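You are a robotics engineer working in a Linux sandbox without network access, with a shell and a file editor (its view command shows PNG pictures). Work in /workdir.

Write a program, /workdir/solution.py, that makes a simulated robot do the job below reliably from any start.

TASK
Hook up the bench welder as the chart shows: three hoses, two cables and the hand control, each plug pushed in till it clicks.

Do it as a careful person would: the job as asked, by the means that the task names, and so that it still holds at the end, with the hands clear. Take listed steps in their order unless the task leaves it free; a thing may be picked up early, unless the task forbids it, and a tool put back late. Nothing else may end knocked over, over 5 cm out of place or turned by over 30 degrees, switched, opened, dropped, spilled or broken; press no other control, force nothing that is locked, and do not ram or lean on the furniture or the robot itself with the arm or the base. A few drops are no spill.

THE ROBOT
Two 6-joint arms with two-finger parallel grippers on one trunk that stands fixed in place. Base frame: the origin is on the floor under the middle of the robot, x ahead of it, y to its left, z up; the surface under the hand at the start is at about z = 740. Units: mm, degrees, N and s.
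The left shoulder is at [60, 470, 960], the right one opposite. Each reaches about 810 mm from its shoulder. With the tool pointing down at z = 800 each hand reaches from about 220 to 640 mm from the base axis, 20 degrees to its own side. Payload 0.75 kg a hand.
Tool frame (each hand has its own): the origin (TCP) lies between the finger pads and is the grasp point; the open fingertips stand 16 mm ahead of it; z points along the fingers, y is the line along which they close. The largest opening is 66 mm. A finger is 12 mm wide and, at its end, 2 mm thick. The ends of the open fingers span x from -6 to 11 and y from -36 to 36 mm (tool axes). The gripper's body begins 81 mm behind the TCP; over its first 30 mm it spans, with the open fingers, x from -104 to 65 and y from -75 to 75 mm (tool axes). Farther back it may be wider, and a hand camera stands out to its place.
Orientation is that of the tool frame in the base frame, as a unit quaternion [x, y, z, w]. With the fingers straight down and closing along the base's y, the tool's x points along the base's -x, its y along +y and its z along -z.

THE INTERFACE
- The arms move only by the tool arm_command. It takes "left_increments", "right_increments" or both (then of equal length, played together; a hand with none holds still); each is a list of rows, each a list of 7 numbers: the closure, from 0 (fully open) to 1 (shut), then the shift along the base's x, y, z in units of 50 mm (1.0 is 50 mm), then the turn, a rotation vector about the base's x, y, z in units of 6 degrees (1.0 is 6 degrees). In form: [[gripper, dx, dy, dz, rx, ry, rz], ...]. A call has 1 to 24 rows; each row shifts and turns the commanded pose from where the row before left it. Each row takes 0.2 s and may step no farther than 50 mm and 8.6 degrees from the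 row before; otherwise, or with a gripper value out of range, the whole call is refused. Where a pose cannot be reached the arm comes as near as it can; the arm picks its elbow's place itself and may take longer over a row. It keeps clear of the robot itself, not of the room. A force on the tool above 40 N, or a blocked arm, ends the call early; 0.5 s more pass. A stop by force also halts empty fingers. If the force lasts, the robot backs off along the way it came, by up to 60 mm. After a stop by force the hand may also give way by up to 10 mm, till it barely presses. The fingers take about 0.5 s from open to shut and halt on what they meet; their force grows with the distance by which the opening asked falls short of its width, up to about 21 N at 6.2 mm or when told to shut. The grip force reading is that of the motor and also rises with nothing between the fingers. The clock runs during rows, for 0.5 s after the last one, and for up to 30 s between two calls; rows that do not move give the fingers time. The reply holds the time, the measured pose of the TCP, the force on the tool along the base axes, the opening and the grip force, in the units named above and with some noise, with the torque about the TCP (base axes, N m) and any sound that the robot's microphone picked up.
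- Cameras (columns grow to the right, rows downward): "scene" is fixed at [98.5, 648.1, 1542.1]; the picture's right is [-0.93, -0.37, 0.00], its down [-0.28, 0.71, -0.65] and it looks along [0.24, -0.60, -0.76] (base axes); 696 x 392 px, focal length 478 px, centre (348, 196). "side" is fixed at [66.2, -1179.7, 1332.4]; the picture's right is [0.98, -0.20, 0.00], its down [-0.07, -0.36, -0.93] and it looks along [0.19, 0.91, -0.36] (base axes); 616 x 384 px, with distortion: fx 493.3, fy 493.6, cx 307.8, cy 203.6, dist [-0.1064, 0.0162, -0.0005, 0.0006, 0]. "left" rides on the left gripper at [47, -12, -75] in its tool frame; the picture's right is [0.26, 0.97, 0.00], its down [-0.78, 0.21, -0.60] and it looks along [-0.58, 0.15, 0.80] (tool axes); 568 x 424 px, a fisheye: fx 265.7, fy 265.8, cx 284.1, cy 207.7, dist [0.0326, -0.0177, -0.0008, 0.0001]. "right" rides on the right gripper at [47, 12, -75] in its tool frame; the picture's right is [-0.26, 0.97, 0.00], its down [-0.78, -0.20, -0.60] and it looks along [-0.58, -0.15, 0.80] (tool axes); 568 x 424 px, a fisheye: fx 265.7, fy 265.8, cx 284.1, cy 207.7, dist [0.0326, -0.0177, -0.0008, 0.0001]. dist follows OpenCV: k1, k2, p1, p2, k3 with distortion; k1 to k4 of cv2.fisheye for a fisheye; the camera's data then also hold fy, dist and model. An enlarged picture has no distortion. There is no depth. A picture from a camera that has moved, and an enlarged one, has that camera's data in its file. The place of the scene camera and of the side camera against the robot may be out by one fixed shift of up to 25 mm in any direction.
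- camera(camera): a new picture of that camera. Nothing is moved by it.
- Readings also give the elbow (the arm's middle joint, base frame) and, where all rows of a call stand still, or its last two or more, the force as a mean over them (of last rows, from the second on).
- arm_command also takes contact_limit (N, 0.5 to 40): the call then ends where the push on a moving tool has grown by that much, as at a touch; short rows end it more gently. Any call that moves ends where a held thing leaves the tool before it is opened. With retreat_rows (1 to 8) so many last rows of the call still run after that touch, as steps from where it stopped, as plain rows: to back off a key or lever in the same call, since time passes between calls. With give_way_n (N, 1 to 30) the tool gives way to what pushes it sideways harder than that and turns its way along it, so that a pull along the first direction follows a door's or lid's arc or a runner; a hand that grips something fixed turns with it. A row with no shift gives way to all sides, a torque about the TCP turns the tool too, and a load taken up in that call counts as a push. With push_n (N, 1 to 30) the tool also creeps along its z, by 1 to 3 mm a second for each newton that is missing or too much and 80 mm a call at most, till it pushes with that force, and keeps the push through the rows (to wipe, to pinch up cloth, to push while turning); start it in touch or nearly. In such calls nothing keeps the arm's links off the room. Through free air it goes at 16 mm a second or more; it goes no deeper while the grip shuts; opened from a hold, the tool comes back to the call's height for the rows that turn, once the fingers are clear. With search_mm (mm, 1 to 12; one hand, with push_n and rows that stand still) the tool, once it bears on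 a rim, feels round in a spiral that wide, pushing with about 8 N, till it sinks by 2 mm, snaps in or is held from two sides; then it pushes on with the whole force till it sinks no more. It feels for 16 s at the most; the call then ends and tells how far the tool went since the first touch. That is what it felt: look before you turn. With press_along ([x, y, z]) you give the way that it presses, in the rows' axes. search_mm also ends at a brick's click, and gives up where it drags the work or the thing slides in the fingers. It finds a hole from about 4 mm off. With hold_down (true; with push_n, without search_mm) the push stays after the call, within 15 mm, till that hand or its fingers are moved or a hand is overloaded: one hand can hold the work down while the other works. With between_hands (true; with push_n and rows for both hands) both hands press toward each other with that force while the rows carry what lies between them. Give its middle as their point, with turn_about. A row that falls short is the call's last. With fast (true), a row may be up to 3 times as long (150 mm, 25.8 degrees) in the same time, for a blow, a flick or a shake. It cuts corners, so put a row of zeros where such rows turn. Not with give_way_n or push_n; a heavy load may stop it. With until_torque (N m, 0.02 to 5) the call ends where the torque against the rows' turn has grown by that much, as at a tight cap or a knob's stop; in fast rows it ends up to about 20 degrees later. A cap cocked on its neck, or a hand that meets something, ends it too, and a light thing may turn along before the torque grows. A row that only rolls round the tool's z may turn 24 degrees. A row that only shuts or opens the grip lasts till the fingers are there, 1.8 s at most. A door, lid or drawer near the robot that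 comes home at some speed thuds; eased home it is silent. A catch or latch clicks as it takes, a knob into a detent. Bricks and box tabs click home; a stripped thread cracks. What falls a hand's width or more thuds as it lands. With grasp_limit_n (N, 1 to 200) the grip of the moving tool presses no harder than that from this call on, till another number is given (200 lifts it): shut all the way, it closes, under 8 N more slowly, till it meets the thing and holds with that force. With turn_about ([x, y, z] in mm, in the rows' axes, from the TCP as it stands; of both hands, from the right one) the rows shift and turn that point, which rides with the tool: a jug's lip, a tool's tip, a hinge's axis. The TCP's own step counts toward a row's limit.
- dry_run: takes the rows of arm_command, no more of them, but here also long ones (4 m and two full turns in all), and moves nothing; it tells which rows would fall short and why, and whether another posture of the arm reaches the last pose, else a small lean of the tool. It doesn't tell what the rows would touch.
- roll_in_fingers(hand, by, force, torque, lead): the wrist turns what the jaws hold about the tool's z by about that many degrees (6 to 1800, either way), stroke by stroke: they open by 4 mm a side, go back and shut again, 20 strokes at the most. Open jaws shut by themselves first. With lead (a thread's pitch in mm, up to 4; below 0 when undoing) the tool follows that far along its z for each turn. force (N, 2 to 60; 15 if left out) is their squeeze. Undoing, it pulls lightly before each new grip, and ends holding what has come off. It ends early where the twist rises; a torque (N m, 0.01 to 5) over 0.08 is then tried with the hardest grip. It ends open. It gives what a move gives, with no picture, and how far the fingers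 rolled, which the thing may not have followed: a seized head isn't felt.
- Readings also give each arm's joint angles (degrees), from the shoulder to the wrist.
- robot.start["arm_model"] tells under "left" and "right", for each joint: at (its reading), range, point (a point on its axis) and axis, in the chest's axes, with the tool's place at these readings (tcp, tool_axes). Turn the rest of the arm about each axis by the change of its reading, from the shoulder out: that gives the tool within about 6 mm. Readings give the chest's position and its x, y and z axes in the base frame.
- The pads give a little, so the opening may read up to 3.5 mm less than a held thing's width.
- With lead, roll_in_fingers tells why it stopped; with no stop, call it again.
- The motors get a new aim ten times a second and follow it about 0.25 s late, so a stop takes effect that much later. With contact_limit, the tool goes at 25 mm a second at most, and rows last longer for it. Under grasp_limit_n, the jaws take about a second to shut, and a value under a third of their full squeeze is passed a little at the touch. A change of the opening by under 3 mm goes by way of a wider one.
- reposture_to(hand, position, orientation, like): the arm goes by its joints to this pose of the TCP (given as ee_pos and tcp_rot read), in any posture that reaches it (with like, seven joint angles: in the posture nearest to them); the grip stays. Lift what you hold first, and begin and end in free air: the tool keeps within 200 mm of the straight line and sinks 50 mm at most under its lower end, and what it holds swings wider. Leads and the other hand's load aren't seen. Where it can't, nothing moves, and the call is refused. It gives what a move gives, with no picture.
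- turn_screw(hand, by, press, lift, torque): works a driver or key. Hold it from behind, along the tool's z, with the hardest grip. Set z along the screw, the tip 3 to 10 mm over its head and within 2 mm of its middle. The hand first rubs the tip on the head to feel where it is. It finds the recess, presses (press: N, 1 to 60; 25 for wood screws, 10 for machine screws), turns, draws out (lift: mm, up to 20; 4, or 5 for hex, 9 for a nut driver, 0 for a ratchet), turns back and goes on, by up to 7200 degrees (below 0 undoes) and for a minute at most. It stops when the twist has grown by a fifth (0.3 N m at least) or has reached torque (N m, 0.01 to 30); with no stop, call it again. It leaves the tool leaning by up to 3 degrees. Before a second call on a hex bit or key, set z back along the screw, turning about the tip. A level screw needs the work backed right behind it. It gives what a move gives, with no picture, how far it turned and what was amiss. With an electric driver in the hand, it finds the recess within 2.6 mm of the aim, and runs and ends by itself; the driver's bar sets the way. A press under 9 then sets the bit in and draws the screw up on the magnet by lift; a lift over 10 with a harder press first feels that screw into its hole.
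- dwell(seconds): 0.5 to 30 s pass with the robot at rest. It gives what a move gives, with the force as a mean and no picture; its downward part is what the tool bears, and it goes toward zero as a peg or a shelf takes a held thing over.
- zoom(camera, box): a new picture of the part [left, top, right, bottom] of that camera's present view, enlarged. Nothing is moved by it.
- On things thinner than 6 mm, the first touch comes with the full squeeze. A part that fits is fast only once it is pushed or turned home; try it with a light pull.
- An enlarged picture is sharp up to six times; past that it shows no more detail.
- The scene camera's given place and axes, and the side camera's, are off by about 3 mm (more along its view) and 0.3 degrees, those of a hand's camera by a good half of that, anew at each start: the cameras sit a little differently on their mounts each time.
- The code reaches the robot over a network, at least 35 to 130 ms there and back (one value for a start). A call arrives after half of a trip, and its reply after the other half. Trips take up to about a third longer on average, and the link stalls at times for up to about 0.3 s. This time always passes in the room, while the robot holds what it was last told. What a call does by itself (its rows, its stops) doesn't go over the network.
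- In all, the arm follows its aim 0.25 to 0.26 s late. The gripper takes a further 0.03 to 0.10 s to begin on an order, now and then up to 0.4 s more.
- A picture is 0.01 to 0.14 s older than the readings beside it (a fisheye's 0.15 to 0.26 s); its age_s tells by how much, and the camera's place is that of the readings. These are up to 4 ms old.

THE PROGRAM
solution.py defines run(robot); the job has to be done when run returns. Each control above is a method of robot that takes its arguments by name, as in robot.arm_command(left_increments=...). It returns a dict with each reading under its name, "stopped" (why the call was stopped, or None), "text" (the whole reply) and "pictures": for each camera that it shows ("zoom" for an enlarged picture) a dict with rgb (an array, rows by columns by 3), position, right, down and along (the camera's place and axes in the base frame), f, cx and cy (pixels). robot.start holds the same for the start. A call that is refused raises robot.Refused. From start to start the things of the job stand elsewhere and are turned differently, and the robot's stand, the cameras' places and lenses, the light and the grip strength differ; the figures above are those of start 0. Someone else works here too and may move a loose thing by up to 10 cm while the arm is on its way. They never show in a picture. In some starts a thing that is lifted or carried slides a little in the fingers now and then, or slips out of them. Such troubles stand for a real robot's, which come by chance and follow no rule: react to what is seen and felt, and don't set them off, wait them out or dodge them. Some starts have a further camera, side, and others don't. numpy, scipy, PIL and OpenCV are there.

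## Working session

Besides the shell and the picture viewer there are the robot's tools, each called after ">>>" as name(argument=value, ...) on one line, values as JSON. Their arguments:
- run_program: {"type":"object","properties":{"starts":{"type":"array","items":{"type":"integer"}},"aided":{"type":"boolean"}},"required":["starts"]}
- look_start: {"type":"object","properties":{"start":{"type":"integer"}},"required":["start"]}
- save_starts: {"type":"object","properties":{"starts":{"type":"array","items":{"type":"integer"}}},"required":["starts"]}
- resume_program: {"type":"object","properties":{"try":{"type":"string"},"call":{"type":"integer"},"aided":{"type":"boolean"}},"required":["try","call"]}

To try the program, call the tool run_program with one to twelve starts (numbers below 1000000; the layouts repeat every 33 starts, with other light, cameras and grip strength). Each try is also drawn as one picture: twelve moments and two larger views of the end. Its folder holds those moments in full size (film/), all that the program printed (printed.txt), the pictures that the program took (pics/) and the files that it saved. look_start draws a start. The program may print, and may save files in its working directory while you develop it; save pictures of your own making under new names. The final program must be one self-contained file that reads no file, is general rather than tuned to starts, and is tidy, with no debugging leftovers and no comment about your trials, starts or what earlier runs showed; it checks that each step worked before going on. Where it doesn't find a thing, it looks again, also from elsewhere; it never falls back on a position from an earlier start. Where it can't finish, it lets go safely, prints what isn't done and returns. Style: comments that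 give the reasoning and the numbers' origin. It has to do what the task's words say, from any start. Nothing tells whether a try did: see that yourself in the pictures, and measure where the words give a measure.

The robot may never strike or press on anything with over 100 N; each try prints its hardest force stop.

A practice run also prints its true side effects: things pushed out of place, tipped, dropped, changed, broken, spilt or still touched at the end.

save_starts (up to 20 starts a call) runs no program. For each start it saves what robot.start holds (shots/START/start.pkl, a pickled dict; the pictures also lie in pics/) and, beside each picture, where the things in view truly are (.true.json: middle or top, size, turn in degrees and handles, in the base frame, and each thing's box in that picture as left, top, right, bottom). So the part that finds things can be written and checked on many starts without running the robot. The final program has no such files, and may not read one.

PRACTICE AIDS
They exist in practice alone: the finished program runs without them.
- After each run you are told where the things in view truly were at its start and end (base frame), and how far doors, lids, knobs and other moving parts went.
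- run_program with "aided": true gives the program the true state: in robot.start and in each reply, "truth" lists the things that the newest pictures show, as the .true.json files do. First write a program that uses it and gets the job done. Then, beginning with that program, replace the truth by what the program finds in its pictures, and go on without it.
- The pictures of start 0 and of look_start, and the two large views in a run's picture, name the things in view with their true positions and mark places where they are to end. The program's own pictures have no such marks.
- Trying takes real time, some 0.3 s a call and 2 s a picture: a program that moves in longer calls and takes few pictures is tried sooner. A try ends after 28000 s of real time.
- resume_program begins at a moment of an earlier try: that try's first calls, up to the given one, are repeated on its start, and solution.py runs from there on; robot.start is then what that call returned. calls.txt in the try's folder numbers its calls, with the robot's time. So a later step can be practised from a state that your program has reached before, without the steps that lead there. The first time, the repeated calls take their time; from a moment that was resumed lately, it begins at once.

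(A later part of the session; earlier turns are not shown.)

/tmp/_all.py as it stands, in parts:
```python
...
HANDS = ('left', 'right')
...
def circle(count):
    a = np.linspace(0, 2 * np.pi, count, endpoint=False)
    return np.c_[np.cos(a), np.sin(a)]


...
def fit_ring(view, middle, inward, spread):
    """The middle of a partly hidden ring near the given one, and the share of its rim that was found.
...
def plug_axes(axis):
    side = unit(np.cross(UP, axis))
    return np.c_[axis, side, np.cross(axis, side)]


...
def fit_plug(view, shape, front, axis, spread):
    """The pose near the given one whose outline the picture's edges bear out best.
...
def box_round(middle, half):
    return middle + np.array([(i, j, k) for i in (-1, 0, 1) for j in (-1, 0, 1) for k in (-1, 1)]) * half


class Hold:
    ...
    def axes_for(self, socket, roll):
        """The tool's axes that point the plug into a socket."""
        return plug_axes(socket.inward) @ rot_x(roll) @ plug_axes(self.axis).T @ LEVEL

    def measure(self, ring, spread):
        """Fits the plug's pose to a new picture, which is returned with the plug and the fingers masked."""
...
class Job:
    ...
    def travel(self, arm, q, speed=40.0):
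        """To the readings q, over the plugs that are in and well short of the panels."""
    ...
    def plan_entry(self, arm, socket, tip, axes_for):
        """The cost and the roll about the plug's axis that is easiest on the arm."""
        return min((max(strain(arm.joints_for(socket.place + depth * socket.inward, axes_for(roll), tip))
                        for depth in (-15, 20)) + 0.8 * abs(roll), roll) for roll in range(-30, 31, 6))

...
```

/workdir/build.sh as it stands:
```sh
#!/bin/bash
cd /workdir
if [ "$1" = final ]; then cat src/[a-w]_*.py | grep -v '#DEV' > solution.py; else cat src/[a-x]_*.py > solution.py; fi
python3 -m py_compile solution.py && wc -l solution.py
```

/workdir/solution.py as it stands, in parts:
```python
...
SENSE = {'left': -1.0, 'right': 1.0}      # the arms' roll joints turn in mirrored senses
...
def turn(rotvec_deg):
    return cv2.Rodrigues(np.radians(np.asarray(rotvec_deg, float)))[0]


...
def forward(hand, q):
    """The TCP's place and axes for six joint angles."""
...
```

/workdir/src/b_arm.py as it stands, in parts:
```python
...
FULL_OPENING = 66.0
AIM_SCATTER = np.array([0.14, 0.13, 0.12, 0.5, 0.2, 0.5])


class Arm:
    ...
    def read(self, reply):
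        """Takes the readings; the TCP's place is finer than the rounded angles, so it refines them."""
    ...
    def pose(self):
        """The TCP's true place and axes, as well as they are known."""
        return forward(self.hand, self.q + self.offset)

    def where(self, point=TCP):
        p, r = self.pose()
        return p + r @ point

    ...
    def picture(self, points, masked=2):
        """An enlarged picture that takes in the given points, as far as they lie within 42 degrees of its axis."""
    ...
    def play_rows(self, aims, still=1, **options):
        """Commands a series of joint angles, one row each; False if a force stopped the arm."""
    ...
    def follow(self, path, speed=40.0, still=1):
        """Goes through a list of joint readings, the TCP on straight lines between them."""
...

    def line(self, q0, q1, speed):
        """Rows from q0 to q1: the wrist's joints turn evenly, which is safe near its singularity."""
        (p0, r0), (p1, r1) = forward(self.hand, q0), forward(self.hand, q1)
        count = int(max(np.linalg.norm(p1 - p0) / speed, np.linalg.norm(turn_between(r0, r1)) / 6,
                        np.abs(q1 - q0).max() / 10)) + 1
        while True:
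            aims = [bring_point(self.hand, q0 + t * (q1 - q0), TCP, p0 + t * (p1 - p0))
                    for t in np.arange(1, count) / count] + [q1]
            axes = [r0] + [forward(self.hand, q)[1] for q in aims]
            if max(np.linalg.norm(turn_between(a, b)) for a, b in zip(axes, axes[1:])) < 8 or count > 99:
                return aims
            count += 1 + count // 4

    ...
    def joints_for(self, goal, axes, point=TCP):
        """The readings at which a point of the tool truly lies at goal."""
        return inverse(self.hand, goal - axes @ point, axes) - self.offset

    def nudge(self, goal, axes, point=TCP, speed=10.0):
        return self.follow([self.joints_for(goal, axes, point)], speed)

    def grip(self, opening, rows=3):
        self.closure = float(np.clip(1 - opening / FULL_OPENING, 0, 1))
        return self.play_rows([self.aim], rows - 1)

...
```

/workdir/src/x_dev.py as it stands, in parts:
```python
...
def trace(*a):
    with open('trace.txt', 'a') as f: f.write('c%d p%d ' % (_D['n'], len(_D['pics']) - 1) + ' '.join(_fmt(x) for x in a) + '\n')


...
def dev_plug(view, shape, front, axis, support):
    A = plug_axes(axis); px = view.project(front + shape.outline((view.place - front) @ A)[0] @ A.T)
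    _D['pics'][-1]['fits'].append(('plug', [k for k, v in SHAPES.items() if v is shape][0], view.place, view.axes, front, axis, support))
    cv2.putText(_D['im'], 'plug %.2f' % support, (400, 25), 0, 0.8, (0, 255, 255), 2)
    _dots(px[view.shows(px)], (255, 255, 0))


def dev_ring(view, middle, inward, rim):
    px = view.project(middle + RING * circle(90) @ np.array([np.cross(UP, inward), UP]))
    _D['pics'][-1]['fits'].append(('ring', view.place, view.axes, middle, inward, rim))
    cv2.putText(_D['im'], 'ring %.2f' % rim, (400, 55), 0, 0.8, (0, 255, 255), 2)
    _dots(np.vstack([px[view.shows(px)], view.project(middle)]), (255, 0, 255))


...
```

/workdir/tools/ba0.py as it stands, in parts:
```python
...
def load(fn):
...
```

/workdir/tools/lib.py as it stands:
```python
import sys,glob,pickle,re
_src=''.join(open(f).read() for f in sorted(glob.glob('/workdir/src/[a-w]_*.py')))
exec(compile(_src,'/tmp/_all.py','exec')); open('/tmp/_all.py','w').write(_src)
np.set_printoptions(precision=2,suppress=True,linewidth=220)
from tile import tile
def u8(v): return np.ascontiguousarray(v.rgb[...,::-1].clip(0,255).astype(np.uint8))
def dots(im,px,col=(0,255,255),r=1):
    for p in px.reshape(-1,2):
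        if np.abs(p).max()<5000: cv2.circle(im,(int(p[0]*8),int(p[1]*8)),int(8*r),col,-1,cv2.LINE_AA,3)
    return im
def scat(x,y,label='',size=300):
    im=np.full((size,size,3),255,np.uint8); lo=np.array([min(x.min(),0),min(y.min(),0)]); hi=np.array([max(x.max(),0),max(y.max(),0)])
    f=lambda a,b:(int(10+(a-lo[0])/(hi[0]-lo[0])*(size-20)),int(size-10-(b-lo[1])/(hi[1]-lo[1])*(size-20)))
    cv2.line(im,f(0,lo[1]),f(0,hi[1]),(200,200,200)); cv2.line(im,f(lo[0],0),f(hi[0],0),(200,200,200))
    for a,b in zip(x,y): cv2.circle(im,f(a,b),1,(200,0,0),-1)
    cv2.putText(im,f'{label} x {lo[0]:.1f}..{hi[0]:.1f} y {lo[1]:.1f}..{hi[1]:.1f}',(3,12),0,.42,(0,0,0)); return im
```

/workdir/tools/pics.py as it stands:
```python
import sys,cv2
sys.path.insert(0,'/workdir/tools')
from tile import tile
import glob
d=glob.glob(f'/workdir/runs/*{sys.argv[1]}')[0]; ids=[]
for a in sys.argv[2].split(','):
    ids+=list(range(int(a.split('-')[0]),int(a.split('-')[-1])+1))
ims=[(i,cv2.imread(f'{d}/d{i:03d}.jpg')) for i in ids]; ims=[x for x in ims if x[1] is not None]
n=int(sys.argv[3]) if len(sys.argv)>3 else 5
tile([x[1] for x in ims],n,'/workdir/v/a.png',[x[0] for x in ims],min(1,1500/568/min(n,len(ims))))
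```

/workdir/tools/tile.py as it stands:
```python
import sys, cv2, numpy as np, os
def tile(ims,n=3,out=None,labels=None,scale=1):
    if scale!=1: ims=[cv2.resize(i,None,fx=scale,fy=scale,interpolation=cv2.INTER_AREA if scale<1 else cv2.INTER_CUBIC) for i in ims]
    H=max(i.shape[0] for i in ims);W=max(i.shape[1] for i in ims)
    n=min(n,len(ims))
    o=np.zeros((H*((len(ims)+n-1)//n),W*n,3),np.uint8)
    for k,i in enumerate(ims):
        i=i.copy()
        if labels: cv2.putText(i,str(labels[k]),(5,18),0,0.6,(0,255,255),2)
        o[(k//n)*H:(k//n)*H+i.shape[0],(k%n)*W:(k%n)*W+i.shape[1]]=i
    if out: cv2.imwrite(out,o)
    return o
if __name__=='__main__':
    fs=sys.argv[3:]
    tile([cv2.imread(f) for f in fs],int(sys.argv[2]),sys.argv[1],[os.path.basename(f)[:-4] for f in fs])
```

>>> resume_program(try="020_start0", call=305)

```text
start 0: the program ran to its end; ended at 418 s after 10 calls; force stops 0; side effects: tig welder minus plug is still touched; picture: runs/025_start0/film.png
truly, at the start (base frame, mm): blue hose middle [330.0, 251.0, 744.0]; blue plug middle [395.0, 331.0, 748.0], turned -78.0 degrees; blue plug middle [422.0, 204.0, 748.0], turned -78.0 degrees; red hose middle [271.0, 234.0, 744.0]; red plug middle [356.0, 385.0, 748.0], turned -76.0 degrees; red plug middle [416.0, 140.0, 748.0], turned -76.0 degrees; green hose middle [314.0, -14.0, 744.0]; green plug middle [392.0, 41.0, 747.0], turned -91.0 degrees; green plug middle [391.0, -72.0, 747.0], turned -91.0 degrees; black cable middle [239.0, -51.0, 744.0]; black plug middle [336.0, 83.0, 751.0], turned -80.0 degrees; black plug middle [374.0, -145.0, 751.0], turned -80.0 degrees; yellow cable middle [299.0, -366.0, 745.0]; yellow plug middle [360.0, -278.0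, 751.0], turned -75.0 degrees; yellow plug middle [396.0, -411.0, 751.0], turned -75.0 degrees; grey lead middle [252.0, -236.0, 745.0]
truly, at the end (base frame, mm): blue hose middle [369.0, 282.0, 784.0]; blue plug middle [444.0, 349.0, 793.0], turned -91.0 degrees; blue plug middle [451.0, 215.0, 794.0], turned -90.0 degrees; red hose middle [336.0, 284.0, 766.0]; red plug middle [448.0, 411.0, 794.0], turned -92.0 degrees; red plug middle [451.0, 155.0, 793.0], turned -88.0 degrees; green hose middle [369.0, -14.0, 767.0]; green plug middle [442.0, 46.0, 747.0], turned -88.0 degrees; green plug middle [447.0, -77.0, 794.0], turned -98.0 degrees; black cable middle [326.0, -12.0, 777.0]; black plug middle [448.0, 95.0, 794.0], turned -90.0 degrees; black plug middle [439.0, -134.0, 795.0], turned -98.0 degrees; yellow cable middle [299.0, -366.0, 745.0]; yellow plug middle [360.0, -278.0, 751.0], turned -75.0 degrees; yellow plug middle [396.0, -411.0, 751.0], turned -75.0 degrees; grey lead middle [252.0, -236.0, 745.0]
call 303 lead/N [-3.1 -0.1 -0.3 -0.7 -0.2 -0. ] aim-q [ 1.1 -0.8  0.4 -0.5 -0.   1.2]
0 [ 1.3 -0.1 -0.4] F [-9.2 -9.   4.8] aim-q [ 1.2 -0.9  0.6 -0.5 -0.1  1.4] tau [ 0.4  0.2 -3.5 -0.9  2.  -0.1] None None
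3 [ 4.5 -0.6  0.1] F [-9.2 -8.1  3. ] aim-q [ 0.8 -1.   0.9 -1.1 -0.5  2.3] tau [-0.2 -0.4 -3.5 -0.9  1.4  0.1] None None
6 [ 5.4 -0.8 -0.2] F [-8.9 -2.6  3.7] aim-q [ 0.  -1.1  0.8 -1.2 -0.8  2.1] tau [-1.7  0.5 -1.8 -0.9  0.7 -0.1] None None
9 [ 5.7 -1.  -0.1] F [-12.6  -7.    2.7] aim-q [-0.8 -1.1  0.7 -1.4 -0.8  2.3] tau [-1.9 -0.6 -3.9 -1.3  0.8  0.1] None None
12 [ 6.4 -1.   0. ] F [-15.3  -6.7   2.1] aim-q [-1.7 -1.2  0.7 -1.5 -0.8  2.4] tau [-2.9 -1.1 -4.5 -1.7  0.6  0. ] None None
15 [ 6.9 -1.2  0. ] F [-17.   -3.7   0.4] aim-q [-2.5 -1.3  0.6 -1.7 -0.9  2.9] tau [-4.3 -1.9 -4.6 -1.7  0.3  0.2] None None
18 [10.3 -2.   0.9] F [-15.8  -0.1  -0.5] aim-q [-3.1 -1.4  0.8 -1.8 -1.1  3.3] tau [-5.  -1.8 -3.6 -1.8 -0.4 -0. ] snap None
back [11.5 -2.1  0.8] F [-17.4  -7.5   4.1] aim-q [-1.6 -0.9  0.5 -1.6 -0.9  2.3] tau [-3.1 -0.5 -4.8 -1.6  1.2  0.1] None None
back [11.7 -1.5  0.3] F [-18.7 -12.6   7. ] aim-q [-0.7 -0.8  0.7 -2.1 -0.2  2.5] tau [-1.8  0.3 -5.7 -1.7  2.   0.1] None None
back [11.7 -1.3  0.1] F [-15.5  -9.9   8.3] aim-q [ 0.3 -0.5  0.4 -1.9  0.1  2.2] tau [-1.1  1.2 -4.2 -1.4  2.3 -0.1] None None
```

```bash
cd /workdir && python3 - <<'EOF'
s=open('src/b_arm.py').read()
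s=s.replace("""AIM_SCATTER = np.array([0.14, 0.13, 0.12, 0.5, 0.2, 0.5])
""","""AIM_SCATTER = np.array([0.14, 0.13, 0.12, 0.5, 0.2, 0.5])
GIVE = np.array([0.8, 0.21, 0.2, 0.9, 0.4, 1.0])       # degrees that each joint yields per N m
""")
s=s.replace("""    def line(self, q0, q1, speed):""","""    def press(self, goal, point, forces, still=2):
        \"\"\"Holds the readings goal against something, and pushes at a point of the tool with each force in turn.

        The waist is four times as soft as the elbow: merely aiming too deep would push askew.
        So each joint's aim leads by what it yields under its share of the force.\"\"\"
        moves = np.array([[p + r @ point for p, r in (forward(self.hand, goal + self.offset + k * step) for k in (0, 1))]
                          for step in 0.01 * np.eye(6)])
        levers = (moves[:, 1] - moves[:, 0]) / 1000 / np.radians(0.01)
        aims, last = [], self.aim
        for force in forces:
            aim = goal + self.lag[:, 0] + self.way * self.lag[:, 1] + GIVE * (levers @ force)
            aims += self.line(last, aim, 12.0)
            last = aim
        return self.play_rows(aims, still)

    def line(self, q0, q1, speed):""")
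open('src/b_arm.py','w').write(s)
EOF
cat > /tmp/y_exp.py <<'EOF'

def insert(self, hold, socket):
    arm, shape, inward = hold.arm, hold.shape, socket.inward
    frame = plug_axes(inward)
    roll = self.plan_entry(arm, socket, hold.tip, lambda roll: hold.axes_for(socket, roll))[1]
    hole = socket.place
    def joints(depth, aside=0.0, up=0.0):
        return arm.joints_for(hole + frame @ [depth, aside, up], hold.axes_for(socket, roll), hold.tip)
    def tip():
        return (arm.where(hold.tip) - hole) @ frame
    self.travel(arm, joints(-16, 9 * SENSE[arm.hand], -10), speed=25.0)
    view = hold.measure(hole, [2.5, 1.5, 2.5, 1.5, 4])
    hole, rim = fit_ring(view, hole, inward, [3, 4, 4])
    dev_ring(view, hole, inward, rim)
    trace('low', roll, hold.front, hold.axis * 57.3, hold.support, (hole - socket.place) @ frame, rim)
    def align():
        nonlocal hole
        arm.free = False; arm.follow([joints(-20)], 10.0); arm.free = True
        arm.follow([joints(-11)], 10.0, still=2)
        view = hold.measure(hole, [0.7, 0.4, 0.7, 0.7, 1.5])
        hole, rim = fit_ring(view, hole, inward, [0.5, 1, 1])
        dev_ring(view, hole, inward, rim)
        trace('aligned', hold.front, hold.axis * 57.3, hold.support, (hole - socket.place) @ frame, rim, tip())
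    align()
    def attempt(dy, dz):
        arm.free = False
        arm.follow([joints(-8, dy, dz), joints(-3, dy, dz)], 10.0); a = tip()
        arm.follow([joints(1.5, dy, dz)], 3.0); b = tip()
        arm.press(joints(3.0, dy, dz), hold.tip, [4 * inward]); c = tip()
        trace('probe', dy, dz, a, b, c, arm.force @ frame, 'IN' if c[0] > 3.8 else '')
        return c[0] > 3.8
    for dy, dz in ((0, 0), (1, 0), (-1, 0), (0, 1), (0, -1), (2, 0), (-2, 0), (0, 2), (0, -2)):
        attempt(dy, dz)
    align()
    for dy, dz in ((0, 0), (0, 0), (0, 0.7), (0, -0.7), (0.7, 0), (-0.7, 0)):
        if attempt(dy, dz): break
        arm.press(joints(3.0, dy, dz), hold.tip, [frame @ [6, *(4 * c)] for c in circle(12)] + [6 * inward])
        trace('dither', tip(), arm.force @ frame)
        if tip()[0] > 4.2: break
    arm.sounds.clear()
    side = np.zeros(2)
    for force in (4, 9, 14, 18, 21, 24):
        depth, *off = tip()
        side -= 2.0 * np.array(off) * (force > 4)
        arm.press(joints(min(depth + 3, shape.pin)), hold.tip, [frame @ [force, *side]])
        trace('push', force, side, tip() - [shape.pin, 0, 0], arm.force @ frame, arm.sounds, arm.stopped)
        if arm.sounds or arm.stopped: break
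    done = any('snap' in sound for sound in arm.sounds)
    arm.way[:] = 0
    arm.press(joints(*tip()), hold.tip, [np.zeros(3)])
    trace('relaxed', tip() - [shape.pin, 0, 0], arm.force @ frame, arm.sounds)
    arm.grip(2 * shape.radius + 12)
    trace('opened', tip() - [shape.pin, 0, 0], arm.force @ frame, arm.sounds)
    p, r = arm.pose()
    arm.nudge(p - 45 * r[:, 2], r, speed=15.0)
    arm.free = True
    view = arm.picture(box_round(hole - 15 * inward, [20, 30, 25]))
    front, axis, support = fit_plug(view, shape, hole, inward, [3, 1, 1, 1, 1])
    dev_plug(view, shape, front, axis, support)
    trace('seated', (front - hole) @ frame, axis @ frame * 57.3, support, arm.sounds)
    return done
Job.insert = insert
EOF
./build.sh && cat /tmp/y_exp.py >> solution.py
```

```text
1179 solution.py
```

>>> run_program(starts=[0,5])

```text
start 0: the program ran to its end; ended at 941 s after 639 calls; force stops 1, the hardest at 40 N; side effects: none; picture: runs/026_start0/film.png
truly, at the start (base frame, mm): blue hose middle [330.0, 251.0, 744.0]; blue plug middle [395.0, 331.0, 748.0], turned -78.0 degrees; blue plug middle [422.0, 204.0, 748.0], turned -78.0 degrees; red hose middle [271.0, 234.0, 744.0]; red plug middle [356.0, 385.0, 748.0], turned -76.0 degrees; red plug middle [416.0, 140.0, 748.0], turned -76.0 degrees; green hose middle [314.0, -14.0, 744.0]; green plug middle [392.0, 41.0, 747.0], turned -91.0 degrees; green plug middle [391.0, -72.0, 747.0], turned -91.0 degrees; black cable middle [239.0, -51.0, 744.0]; black plug middle [336.0, 83.0, 751.0], turned -80.0 degrees; black plug middle [374.0, -145.0, 751.0], turned -80.0 degrees; yellow cable middle [299.0, -366.0, 745.0]; yellow plug middle [360.0, -278.0, 751.0], turned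 -75.0 degrees; yellow plug middle [396.0, -411.0, 751.0], turned -75.0 degrees; grey lead middle [252.0, -236.0, 745.0]
truly, at the end (base frame, mm): blue hose middle [374.0, 282.0, 791.0]; blue plug middle [449.0, 349.0, 795.0], turned -91.0 degrees; blue plug middle [457.0, 215.0, 795.0], turned -90.0 degrees; red hose middle [340.0, 284.0, 773.0]; red plug middle [452.0, 411.0, 795.0], turned -92.0 degrees; red plug middle [457.0, 155.0, 795.0], turned -90.0 degrees; green hose middle [377.0, -16.0, 790.0]; green plug middle [458.0, 35.0, 795.0], turned -91.0 degrees; green plug middle [452.0, -78.0, 795.0], turned -97.0 degrees; black cable middle [303.0, -8.0, 761.0]; black plug middle [453.0, 95.0, 795.0], turned -90.0 degrees; black plug middle [375.0, -154.0, 751.0], turned -102.0 degrees; yellow cable middle [358.0, -318.0, 787.0]; yellow plug middle [423.0, -250.0, 795.0], turned -97.0 degrees; yellow plug middle [452.0, -390.0, 795.0], turned -91.0 degrees; grey lead middle [317.0, -222.0, 768.0]
black MINUS failed

start 5: the program ran to its end; ended at 1003 s after 674 calls; force stops 0; side effects: none; picture: runs/026_start5/film.png
truly, at the start (base frame, mm): blue hose middle [370.0, 260.0, 744.0]; blue plug middle [457.0, 315.0, 748.0], turned -98.0 degrees; blue plug middle [440.0, 186.0, 748.0], turned -97.0 degrees; red hose middle [381.0, 224.0, 744.0]; red plug middle [479.0, 365.0, 748.0], turned -81.0 degrees; red plug middle [516.0, 115.0, 748.0], turned -82.0 degrees; green hose middle [384.0, -74.0, 744.0]; green plug middle [445.0, 0.0, 747.0], turned -76.0 degrees; green plug middle [472.0, -110.0, 747.0], turned -76.0 degrees; black cable middle [336.0, -67.0, 744.0]; black plug middle [457.0, 45.0, 751.0], turned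 -92.0 degrees; black plug middle [450.0, -186.0, 751.0], turned -92.0 degrees; yellow cable middle [376.0, -422.0, 745.0]; yellow plug middle [432.0, -331.0, 751.0], turned -72.0 degrees; yellow plug middle [475.0, -462.0, 751.0], turned -72.0 degrees; grey lead middle [361.0, -235.0, 745.0]
truly, at the end (base frame, mm): blue hose middle [478.0, 225.0, 790.0]; blue plug middle [561.0, 286.0, 795.0], turned -88.0 degrees; blue plug middle [557.0, 165.0, 795.0], turned -90.0 degrees; red hose middle [441.0, 226.0, 771.0]; red plug middle [558.0, 348.0, 795.0], turned -88.0 degrees; red plug middle [557.0, 105.0, 795.0], turned -90.0 degrees; green hose middle [469.0, -69.0, 790.0]; green plug middle [558.0, -15.0, 795.0], turned -90.0 degrees; green plug middle [533.0, -134.0, 795.0], turned -92.0 degrees; black cable middle [425.0, -68.0, 777.0]; black plug middle [552.0, 45.0, 795.0], turned -90.0 degrees; black plug middle [527.0, -192.0, 794.0], turned -92.0 degrees; yellow cable middle [457.0, -377.0, 788.0]; yellow plug middle [524.0, -308.0, 795.0], turned -92.0 degrees; yellow plug middle [553.0, -440.0, 795.0], turned -90.0 degrees; grey lead middle [404.0, -258.0, 767.0]
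```

```bash
cd /workdir && grep -vE ' (seek|plan|above|touch|eased|lying|RESULT|opened) ' runs/026_start0/trace.txt | sed -E 's/ +/ /g; s/\[ /[/g; s/ \]/]/g; s/\(\) None//; s/^c([0-9]+) p[0-9]+/\1/' | awk '/=====/{n++} n<=2 || n==5 || n==6 || n==8' | cut -c1-140
```

```text
29 bench ([466.8 377.19 -2.17] [470.81 122.53 -0.5] [450.21 -167.21 -7.93] [467.13 -392.18 -0.45]) (([0.98 0.03 -0.43 -1.3 -0.33 5.13] [0.64
29 ===== blue SUPPLY [465.62 346.21 795.]
40 shut [0.77 -2. -0.23] [-0.21 -0.4 -0.79] 14.50 [20.61 0. -11.95]
43 low 0 [20.68 0.84 -10.89] [57.3 0.27 0.22] 0.81 [-0.41 -0.13 0.13] 0.40
46 aligned [20.77 0.83 -10.85] [57.3 0.32 0.33] 0.79 [-0.43 -0.07 0.27] 0.22 [-9.26 -0.71 1.19]
49 probe 0 0 [-2.35 -0.88 -0.17] [1.45 -0.29 -0.28] [4.76 0.31 -0.13] [-8.65 2.21 2.13] IN
52 probe 1 0 [-2.23 0.11 -0.27] [0.78 0.04 0.83] [2.85 0.18 0.32] [-9.64 1.57 2.38] 
55 probe -1 0 [-3.08 -2.71 -0.47] [0.02 -2.46 -0.79] [1.07 -2.87 -1.09] [-11.75 2.33 3.3] 
58 probe 0 1 [-4.39 -1.99 0.02] [0.82 -1.55 0.48] [2.58 -0.07 0.51] [-7.39 1.78 0.5] 
61 probe 0 -1 [-3.08 -2.14 -1.35] [1.2 -1.48 -0.71] [4.68 0.12 -0.2] [-7.85 2.15 2.02] IN
64 probe 2 0 [-3.2 1.39 -1.16] [1.81 1.23 0.68] [2.72 0.35 0.14] [-8.06 1.03 2.37] 
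67 probe -2 0 [-2.09 -2.54 -0.72] [0.81 -3.44 -0.25] [1.09 -3.79 -0.88] [-15.98 2.4 6.79] 
70 probe 0 2 [-2.11 -1.25 1.95] [1.29 -0.74 1.35] [2.71 0.16 0.41] [-10.5 2.06 1.88] 
73 probe 0 -2 [-2.98 -2.37 -2.02] [1.69 -0.3 -1.15] [2.56 -0.17 -1.44] [-12.22 1.24 5.63] 
76 aligned [20.65 0.85 -10.73] [57.29 0.42 0.63] 0.80 [-0.44 -0.11 0.52] 0.22 [-10.02 -1.7 0.32]
79 probe 0 0 [-2.81 -1.26 0.] [1.34 -0.53 -0.05] [3.81 0.28 0.11] [-7.47 1.53 2.05] IN
80 push 4 [0. 0.] [-9.88 0.12 -0.49] [-11.24 2.9 3.24] 
81 push 9 [-0.24 0.98] [-6.39 0.01 -0.03] [-10.79 1.63 -1.1] 
82 push 14 [-0.26 1.04] [-4.06 0. -0.14] [-18. 1.21 -0.34] 
83 EVENT snap None
83 push 18 [-0.26 1.32] [-0.34 -0.35 0.12] [-18.98 0.23 -1.26] (snap) None
84 relaxed [-0.43 0.05 0.35] [0.14 0.7 -4.93] (snap)
87 seated [-0.87 0.06 -0.3] [57.3 0.1 -0.43] 0.80 (snap)
87 ===== blue COLD [471.59 212.53 795.]
98 shut [0.49 -0.91 0.26] [-0.42 -0.1 -0.66] 14.90 [20.28 0. -12.58]
101 low 0 [21.47 0.65 -11.33] [57.3 -0.52 0.19] 0.77 [-1.14 -0.18 0.68] 0.29
104 aligned [21.51 0.72 -11.33] [57.3 -0.32 0.05] 0.76 [-1.26 -0.24 0.68] 0.32 [-11.56 2.35 -1.06]
107 probe 0 0 [-4.05 0.41 -1.05] [0.26 -0.35 -0.91] [3.82 0.57 -0.21] [-5.86 3.39 3.7] IN
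110 probe 1 0 [-5.66 2.7 -4.02] [-0.13 1.68 -0.72] [1.85 2.18 -0.74] [-8.62 4.19 2.93] 
113 probe -1 0 [-4.95 0.03 -1.82] [-1.12 -0.93 0.15] [2.69 0.75 0.82] [-6.22 3.58 1.84] 
116 probe 0 1 [-4.16 -1.16 -1.21] [-1.69 1.06 -1.14] [1.97 2.91 0.01] [-6.31 1.6 -1.23] 
119 probe 0 -1 [-3.76 0.55 -1.8] [-0.43 0.1 0.17] [3.1 1.04 0.14] [-6.56 3.92 3.86] 
122 probe 2 0 [-2.94 1.49 -1.85] [-0.12 3.22 -1.35] [1.97 3.38 -0.72] [-8.58 4.76 3.14] 
125 probe -2 0 [-4.66 -2.91 -1.05] [-0.15 -3.15 0.2] [4.67 0.02 -0.27] [-6.71 4.03 2.34] IN
128 probe 0 2 [-3.65 -0.65 -0.21] [-0.09 0.66 0.28] [2.32 0.14 1.18] [-6.58 0.85 -0.45] 
131 probe 0 -2 [-4.05 -1.06 -1.98] [-0.11 0.76 -1.53] [4.09 0.35 -0.3] [-6.36 3.22 3.1] IN
134 aligned [21.55 0.84 -11.32] [57.3 0.05 0.16] 0.78 [-1.31 -0.26 0.82] 0.26 [-11.71 0.77 -0.5]
137 probe 0 0 [-3.76 0.21 -0.12] [0.45 0.71 -0.82] [3.23 1.13 -0.31] [-6.5 3.14 1.85] 
138 dither [5.24 0.01 -0.13] [-3.36 0.55 -0.95]
139 push 4 [0. 0.] [-9.31 -0.25 -0.09] [-9.21 4. 2.14] 
140 push 9 [0.5 0.19] [-5.66 -0.1 -0.08] [-8.15 0.82 0.72] 
141 push 14 [0.7 0.35] [-3.26 -0.15 0.38] [-15.41 1.99 1.42] 
142 push 18 [1. -0.42] [0.37 -0.33 0.36] [-20.62 2.39 0.89] 
143 EVENT snap None
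143 push 21 [1.66 -1.14] [2.31 -0.56 0.13] [-20.59 -0.8 2.4] (snap) None
144 relaxed [1.88 0.05 0.07] [0.06 1.39 -2.25] (snap)
147 seated [1.2 0.39 -0.06] [57.3 -0.1 -0.47] 0.73 (snap)
265 ===== green GAS [470.03 32.53 795.]
276 shut [-0.25 0.49 0.11] [2.57 -4.39 -1.19] 13.50 [20.77 -0. -12.74]
279 low 0 [19.95 0.63 -11.29] [57.3 -0.3 0.18] 0.74 [-0.88 -0.33 0.5] 0.28
282 aligned [20.04 0.66 -11.25] [57.3 -0.27 0.35] 0.75 [-0.95 -0.51 0.6] 0.23 [-11.05 1.7 -2.17]
285 probe 0 0 [-1.98 -0.59 -0.16] [1.94 -0.68 0.73] [4.77 0.05 0.22] [-5.47 3.04 1.21] IN
288 probe 1 0 [-1.38 3.69 -5.67] [2.12 -0.21 -1.] [4.25 0.12 0.52] [-5.65 4.26 -5.12] IN
291 probe -1 0 [-3.47 -2.21 -1.9] [1.13 -2.41 0.06] [1.32 -2.75 -0.09] [-7.86 3.37 2.89] 
294 probe 0 1 [-2.8 2.9 -7.57] [0.8 0.7 -4.12] [1.1 0.36 -3.48] [-6.37 2.35 -5.87] 
297 probe 0 -1 [-2.83 1.39 -3.77] [2.56 -0.03 -0.24] [3.05 -0.18 -0.06] [-10.35 8.11 4.66] 
300 probe 2 0 [-2.55 2.37 -5.32] [2.04 -0.46 -0.8] [4.02 0.07 0.19] [-6.12 4.59 -5.24] IN
303 probe -2 0 [-1.51 -5.37 1.22] [1.11 -3.61 0.94] [1.31 -4.73 1.05] [-7.48 3.55 1.26] 
306 probe 0 2 [-3.3 -0.3 -2.79] [1.58 -1.36 0.73] [1.88 -1.31 0.9] [-6.94 3.07 -4.32] 
309 probe 0 -2 [-1.14 -0.19 -2.06] [0.89 -3.88 -1.97] [1.18 -5.21 -1.85] [-8.92 3.85 4.11] 
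312 aligned [20.1 0.69 -11.36] [57.3 -0.33 0.17] 0.73 [-0.94 -0.56 0.8] 0.20 [-9.41 -0.48 -0.05]
315 probe 0 0 [-2.46 -0.02 1.17] [1.94 0.82 0.91] [3.93 0.45 -0.01] [-7.36 7.41 0.78] IN
316 push 4 [0. 0.] [-9.15 0.15 -0.] [-11.03 11.74 2.16] 
317 push 9 [-0.31 0.] [-5.56 0.19 -0.07] [-9.55 3.24 -1.95] 
318 push 14 [-0.7 0.14] [-2.59 -0.05 0.07] [-19.02 9.92 -0.1] 
319 EVENT snap None
319 push 18 [-0.6 0.01] [1.33 0.15 0.11] [-20.69 7.49 -1.57] (snap) None
320 relaxed [0.99 0.79 -0.04] [-2.77 6.66 -3.1] (snap)
323 seated [0.67 0.19 -0.38] [57.3 -0.49 -0.19] 0.77 (snap)
323 ===== green GAS [462.22 -81.04 795.]
334 shut [0.59 1.99 -1.83] [3.25 7.09 -0.24] 13.50 [20.56 -0. -10.71]
337 low 0 [20.69 0.47 -11.47] [57.3 0.64 -0.35] 0.74 [0.3 0.45 -0.12] 0.46
340 aligned [20.82 0.46 -11.18] [57.3 0.61 0.15] 0.75 [0.28 0.16 -0.] 0.20 [-10.27 3.03 0.25]
343 probe 0 0 [-1.84 1.6 0.27] [0.02 -1.24 -2.1] [0.34 -1.15 -2.08] [-4.59 1.02 -1.42] 
346 probe 1 0 [-2.61 3.69 -0.2] [1.48 1.06 0.21] [3.37 -0.17 0.5] [-1.4 5.27 -7.6] 
349 probe -1 0 [-0.88 -0.27 -1.3] [0.64 2.22 1.28] [1.24 1.85 1.76] [-7.04 -4.23 -7.38] 
352 probe 0 1 [-1.53 3.46 1.54] [2.18 0.42 0.98] [3.11 0.3 0.82] [-0.79 7.32 -8.08] 
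355 probe 0 -1 [-1.28 2.13 -1.64] [1.32 0.61 0.24] [3.11 0.36 0.87] [-0.48 8.9 -6.73] 
358 probe 2 0 [-1.26 5.31 -1.07] [0.21 2.03 -1.58] [0.61 2.26 -0.5] [-0.29 12.85 -6.91] 
361 probe -2 0 [-2.65 1.77 -0.39] [0.18 -0.81 -0.21] [1.45 -0.94 0.72] [-3.63 1.54 -5.29] 
364 probe 0 2 [-1.34 2.64 1.85] [0.26 2.73 2.32] [0.38 2.58 2.61] [-3.1 6.64 -5.44] 
367 probe 0 -2 [-1.45 5.16 -1.48] [0.32 4.05 -1.12] [0.44 3.83 -0.85] [-2.97 8.13 -6.38] 
370 aligned [20.93 0.23 -11.49] [57.3 -0.14 -0.57] 0.73 [0.29 0.52 -0.25] 0.18 [-7.47 3.69 0.82]
373 probe 0 0 [-3.25 1.91 0.26] [0.58 -0.4 -2.49] [0.71 0.87 -3.12] [-9.87 -11.1 3.8] 
374 dither [0.71 3.35 -4.35] [-8.71 -3.22 1.79]
377 probe 0 0 [-4.47 2.76 -0.25] [0.49 3.95 0.46] [0.59 4.81 0.12] [-8.33 -7.39 3.67] 
378 dither [0.67 4.88 -1.72] [-9.23 -3.85 1.78]
381 probe 0 0.70 [-3.68 2.17 -0.22] [0.64 0.91 1.16] [2.29 -0.2 1.12] [-2.54 5.32 -7.33] 
382 dither [5.5 -0.61 1.58] [-1.17 8.74 -7.91]
383 push 4 [0. 0.] [-10.4 -0.56 1.69] [-5.21 -1.68 -5.4] 
384 push 9 [1.13 -3.37] [-6.65 -0.61 2.66] [-10.41 -11.06 -2.29] 
385 push 14 [2.34 -8.7] [-5.15 -0.46 2.66] [-15.11 -5.79 4.22] 
386 push 18 [3.26 -14.02] [-3.32 -0.59 1.23] [-16.48 -4.68 6.25] 
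387 EVENT snap None
387 push 21 [4.43 -16.48] [0.79 -0.72 0.64] [-14.7 -1.5 4.44] (snap) None
388 relaxed [0.62 -0.3 1.13] [-0.27 -4.42 -4.47] (snap)
391 seated [-0.36 -0.25 0.53] [57.3 0.1 -0.15] 0.60 (snap)
450 ===== black MINUS [454.22 -138.49 795.]
457 EVENT None stopped in row 4 (right hand): the force on the tool passed its limit at 40 N (the readings are from after the stop); the com
```

```bash
cd /workdir && cat > tools/tr.sh <<'EOF'
#!/bin/bash
# tr.sh try regex : compact trace
grep -E "$2" /workdir/runs/$1/trace.txt | sed -E 's/ +/ /g; s/\[ /[/g; s/ \]/]/g; s/\(\) None//; s/([0-9]\.[0-9])[0-9]/\1/g' | cut -c1-${3:-150}
EOF
chmod +x tools/tr.sh; sed -n '/===== black MINUS/,/===== grey/p' runs/026_start0/trace.txt | cut -c1-200;  tools/tr.sh 026_start0 'seated|RESULT.*False'; echo; tools/tr.sh 026_start5 '=====|seated|push|dither|RESULT.*False'
```

```text
c450 p53 ===== black MINUS [ 454.22 -138.49  795.  ]
c453 p54 seek black (([ 393.59 -159.86  750.82] -15.00 1.47) ([ 463.02 -322.76  750.82] 127.50 0.94))
c453 p54 plan 12.72 right 0
c457 p54    EVENT None stopped in row 4 (right hand): the force on the tool passed its limit at 40 N (the readings are from after the stop); the commanded pose is now the measured one
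c458 p55 RESULT black MINUS None
c459 p55 ===== grey REMOTE [ 446.21 -195.94  795.  ]
c87 p17 seated [-0.8 0.0 -0.3] [57.3 0.1 -0.4] 0.8 (snap)
c147 p23 seated [1.2 0.3 -0.0] [57.3 -0.1 -0.4] 0.7 (snap)
c206 p29 seated [0.1 -0.1 0.0] [57.3 -0.2 -0.3] 0.6 (snap)
c265 p35 seated [0.4 0.1 0.0] [57.3 -0.2 -0.3] 0.6 (snap)
c323 p41 seated [0.6 0.1 -0.3] [57.3 -0.4 -0.1] 0.7 (snap)
c391 p47 seated [-0.3 -0.2 0.5] [57.3 0.1 -0.1] 0.6 (snap)
c450 p53 seated [-0.1 0.3 -0.4] [57.3 0.2 -0.3] 0.7 (snap)
c519 p61 seated [0.5 0.2 -0.2] [57.2 0.5 -0.7] 0.6 (snap)
c578 p67 seated [-0.7 0.6 0.1] [57.3 -0.2 -0.0] 0.6 (snap)
c638 p73 seated [0.0 0.4 -0.3] [57.2 -0.9 0.3] 0.6 (snap)

c29 p11 ===== blue SUPPLY [568.7 297.8 795.]
c80 p16 dither [6.2 0.9 -0.7] [-4.4 0.8 0.1]
c81 p16 push 4 [0. 0.] [-6.0 1.1 -0.5] [-10.6 4.0 4.3] 
c82 p16 push 9 [-2.2 0.9] [-4.0 1.0 -0.7] [-18.6 7.5 5.3] 
c83 p16 push 14 [-4.2 2.5] [-0.1 0.8 -0.3] [-19.1 8.8 1.2] (snap) None
c87 p17 seated [0.4 0.4 -0.6] [57.3 -0.0 -0.3] 0.7 (snap)
c87 p17 ===== blue COLD [566.9 176.1 795.]
c138 p22 dither [5.0 0.9 -0.4] [-7.5 3.5 -0.1]
c139 p22 push 4 [0. 0.] [-8.3 0.3 -0.4] [-12.2 7.6 2.3] 
c140 p22 push 9 [-0.7 0.8] [-4.8 0.7 -0.3] [-12.0 4.7 -1.0] 
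c141 p22 push 14 [-2.2 1.4] [-2.4 0.7 -0.4] [-20.6 9.1 -0.5] 
c142 p22 push 18 [-3.7 2.2] [1.3 1.0 0.1] [-21.0 8.8 -2.4] (snap) None
c146 p23 seated [1.0 0.2 0.2] [57.3 0.2 -0.5] 0.7 (snap)
c146 p23 ===== red RETURN [565.3 359.7 795.]
c197 p28 dither [5.8 0.8 -0.3] [-3.4 0.6 0.2]
c198 p28 push 4 [0. 0.] [-6.4 0.6 -0.3] [-10.9 3.0 4.2] 
c199 p28 push 9 [-1.3 0.6] [-3.6 0.5 -0.1] [-19.2 4.7 7.4] 
c200 p28 push 14 [-2.5 0.9] [-0.0 0.8 -0.3] [-18.9 4.8 2.6] (snap) None
c204 p29 seated [0.2 0.3 0.3] [57.3 -0.0 0.1] 0.8 (snap)
c204 p29 ===== red HOT [567.7 116.1 795.]
c255 p34 dither [1.1 0.2 -5.5] [-11.9 5.8 1.4]
c259 p34 push 4 [0. 0.] [-8.4 0.8 -0.3] [-11.4 8.3 3.6] 
c260 p34 push 9 [-1.6 0.6] [-4.6 1.1 -0.5] [-15.9 10.2 2.0] 
c261 p34 push 14 [-3.9 1.6] [-1.2 1.2 -0.3] [-20.8 13.2 1.2] 
c262 p34 push 18 [-6.4 2.4] [0.9 1.0 -0.2] [-21.6 13.7 -1.3] (snap) None
c266 p35 seated [0.6 -0.0 0.1] [57.3 -0.4 0.1] 0.7 (snap)
c266 p35 ===== green GAS [569.4 -3.8 795.]
c317 p40 push 4 [0. 0.] [-9.0 -0.2 -0.5] [-14.3 -12.9 4.] 
c318 p40 push 9 [0.5 1.0] [-4.6 -0.2 -0.6] [-16.7 -11.5 1.1] 
c319 p40 push 14 [0.9 2.3] [-2.7 0.1 -1.1] [-25.0 -15.4 1.3] 
c320 p40 push 18 [0.5 4.5] [0.6 0.2 -0.1] [-24.7 -10.9 -3.3] (snap) None
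c324 p41 seated [0.6 -0.3 -0.0] [57.2 0.8 0.6] 0.7 (snap)
c324 p41 ===== green GAS [546.3 -123.3 795.]
c375 p46 push 4 [0. 0.] [-7.2 -0.3 -0.1] [-10.6 -8.4 2.5] 
c376 p46 push 9 [0.6 0.2] [-4.2 -0.2 -0.4] [-16.1 -9.5 2.3] 
c377 p46 push 14 [1.0 1.0] [-0.4 0.0 -0.1] [-17.5 -6.5 0.2] (snap) None
c381 p47 seated [-0.6 -0.5 0.6] [57.2 -0.1 0.9] 0.7 (snap)
c381 p47 ===== black POWER [568.5 56.1 795.]
c433 p52 push 4 [0. 0.] [-10.2 0.5 -0.8] [-13.4 11.9 3.4] 
c434 p52 push 9 [-1.1 1.7] [-5.9 0.9 -0.4] [-17.3 12.5 -0.2] 
c435 p52 push 14 [-2.9 2.6] [-0.8 1.1 -0.3] [-22.4 15.3 -0.4] (snap) None
c439 p53 seated [-0.6 0.0 -0.1] [57.3 -0.2 -0.2] 0.7 (snap)
c439 p53 ===== black MINUS [545.3 -181.3 795.]
c491 p58 dither [6.0 -0.3 0.0] [-4.6 -1.8 0.4]
c492 p58 push 4 [0. 0.] [-9.3 -0.1 0.0] [-10.4 -6.1 3.8] 
c493 p58 push 9 [0.3 -0.1] [-5.2 -0.3 -0.2] [-11.4 -4.2 2.6] 
c494 p58 push 14 [0.9 0.3] [-3.1 0.0 -0.3] [-19.8 -6.5 4.3] 
c495 p58 push 18 [0.8 1.] [0.8 0.0 -0.3] [-20.6 -2.6 1.7] (snap) None
c499 p59 seated [0.6 -0.5 -0.4] [57.3 -0.3 -0.3] 0.7 (snap)
c499 p59 ===== grey REMOTE [544.4 -239.3 795.]
c550 p64 dither [5.5 -0.6 -0.3] [-5.5 -1.7 2.1]
c551 p64 push 4 [0. 0.] [-4.8 -0.7 -0.5] [-12.9 -6.3 5.7] 
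c552 p64 push 9 [1.4 1.1] [-2.5 -0.6 -0.7] [-17.4 -6.8 5.8] 
c553 p64 push 14 [2.6 2.5] [0.2 -0.5 -0.5] [-17.7 -6.0 1.7] (snap) None
c557 p65 seated [1. -0.4 -0.9] [57.3 0.6 0.0] 0.6 (snap)
c557 p65 ===== yellow PLUS [543.5 -297.2 795.]
c608 p70 push 4 [0. 0.] [-9.6 -0.1 -0.0] [-9.8 -2.9 3.5] 
c609 p70 push 9 [0.3 0.1] [-5.2 -0.2 -0.3] [-11.9 -2.3 3.2] 
c610 p70 push 14 [0.8 0.8] [-1.3 -0.2 -0.5] [-18.6 -3.6 2.9] 
c611 p70 push 18 [1.3 1.9] [1.1 -0.0 -0.4] [-21.8 -3.4 0.9] (snap) None
c615 p71 seated [0.8 -0.9 -0.4] [57.3 -0.2 -0.1] 0.6 (snap)
c615 p71 ===== yellow WORK [575.4 -428.0 795.]
c666 p76 push 4 [0. 0.] [-8.7 -0.5 -0.5] [-11.1 -1.2 3.8] 
c667 p76 push 9 [1.0 1.1] [-4.4 -0.5 -0.4] [-10.9 -1.4 1.8] 
c668 p76 push 14 [2.1 2.0] [-2.4 -0.6 -0.6] [-22.0 -2.7 3.2] 
c669 p76 push 18 [3.3 3.3] [0.4 -0.0 0.0] [-20.6 -3.8 0.2] (snap) None
c673 p77 seated [0.4 -0.7 -0.7] [57.3 -0.2 -0.3] 0.6 (snap)
```

```bash
cd /workdir/tools && cat > calls.py <<'EOF'
from lib import *
np.set_printoptions(precision=1, suppress=True, linewidth=250)
P,C=pickle.load(open('/workdir/runs/%s/log.pkl'%sys.argv[1],'rb'))
a,b=map(int,sys.argv[2].split('-'))
for n,(name,k,r) in enumerate(C,1):
    if a<=n<=b:
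        h=k.get('hand') or k.get('camera') or ('left' if 'left_increments' in k else 'right')
        if h not in HANDS: h='left'
        print(n,name[:4],h[0],len(k.get(h+'_increments',[])),'t',r['t'],'p',np.array(r[h+'_ee_pos']),'q',np.delete(r[h+'_joint angles'],2),'F',np.array(r[h+'_contact_force']),'op',r[h+'_opening'],r.get('heard') or '',(r['stopped'] or '')[:80])
EOF
python3 calls.py 026_start0 447-461; cd ..; python3 tools/pics.py 026_start0 53-55 3
```

```text
447 arm_ l 7 t 646.9 p [450.7 100.2 799.4] q [ 55.4  39.2  94.6 116.6 -38.7 -79.1] F [-2.7  2.6  1.9] op 20.8  
448 arm_ l 3 t 648.3 p [451.2  99.9 799.8] q [ 55.4  39.2  94.6 116.3 -38.7 -78.6] F [-1.3  0.7  1.7] op 34.0  
449 arm_ l 5 t 649.9 p [419.8  98.5 828.7] q [ 58.9  33.4  98.6 119.6 -41.9 -79.9] F [ 6.  -8.1 -7.3] op 34.0  Traceback (most recent call last):
  File "/workdir/tools/calls.py", line 9, in <module>
    print(n,name[:4],h[0],len(k.get(h+'_increments',[])),'t',r['t'],'p',np.array(r[h+'_ee_pos']),'q',np.delete(r[h+'_joint angles'],2),'F',np.array(r[h+'_contact_force']),'op',r[h+'_opening'],r.get('heard') or '',(r['stopped'] or '')[:80])
                                                             ~^^^^^
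KeyError: 't'
```

View /workdir/v/a.png

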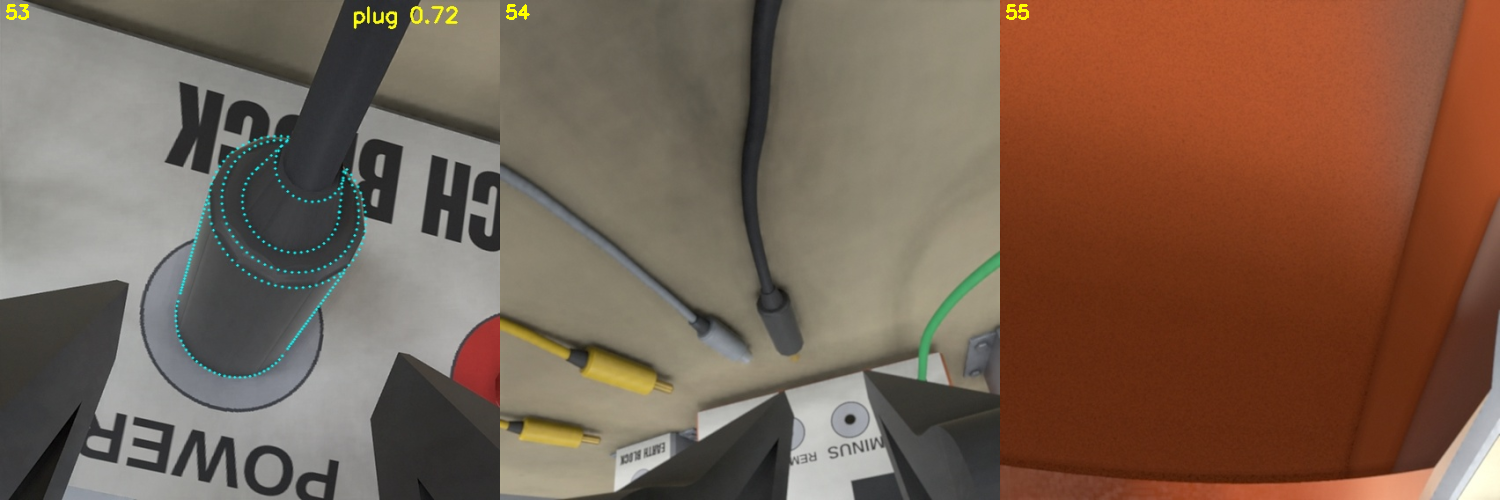

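```bash
cd /workdir && ls shots | tr '\n' ' '; python3 - <<'EOF'
import json,glob,collections,numpy as np
D=collections.defaultdict(list)
for f in sorted(glob.glob('shots/*/pics/*scene.true.json'))+sorted(glob.glob('shots/*/pics/*side.true.json')):
    t=json.load(open(f)); t=t if isinstance(t,list) else t.get('things',t)
    for x in t: D[x['name']].append(x)
for k,v in D.items():
    c=np.array([x.get('centre',x.get('top',[0,0,0])) for x in v]); s=np.array([x.get('size',[0,0,0]) for x in v]); y=np.array([x.get('yaw',0) for x in v])
    print(k,len(v),'c',c.min(0),c.max(0),'size',s.min(0),s.max(0),'yaw',y.min(),y.max())
EOF
```

```text
0 1 10 11 12 13 14 15 16 17 18 19 2 20 21 22 23 24 25 26 27 28 29 3 30 31 32 4 5 6 7 8 9 blue hose 66 c [247. 130. 744.] [429. 443. 750.] size [0 0 0] [0 0 0] yaw 0 0
blue plug 132 c [307.  65. 748.] [531. 508. 749.] size [16. 16. 57.] [16. 16. 57.] yaw -127.0 -56.0
red hose 66 c [245. 204. 744.] [388. 485. 747.] size [0 0 0] [0 0 0] yaw 0 0
red plug 132 c [337.  89. 748.] [530. 554. 748.] size [16. 16. 57.] [16. 16. 57.] yaw -115.0 -65.0
green hose 66 c [259. -79. 744.] [448. 167. 754.] size [0 0 0] [0 0 0] yaw 0 0
green plug 132 c [ 334. -131.  747.] [539. 204. 748.] size [15. 15. 55.] [15. 15. 55.] yaw -112.0 -57.0
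black cable 66 c [239. -90. 744.] [357. 149. 747.] size [0 0 0] [0 0 0] yaw 0 0
black plug 132 c [ 334. -197.  751.] [495. 253. 751.] size [22. 22. 69.] [22. 22. 69.] yaw -108.0 -64.0
yellow cable 66 c [ 252. -422.  745.] [ 409. -114.  747.] size [0 0 0] [0 0 0] yaw 0 0
yellow plug 132 c [ 293. -462.  751.] [497. -65. 751.] size [22. 22. 69.] [22. 22. 69.] yaw -122.0 -58.0
grey lead 66 c [ 252. -285.  745.] [380. -32. 745.] size [0 0 0] [0 0 0] yaw 0 0
```

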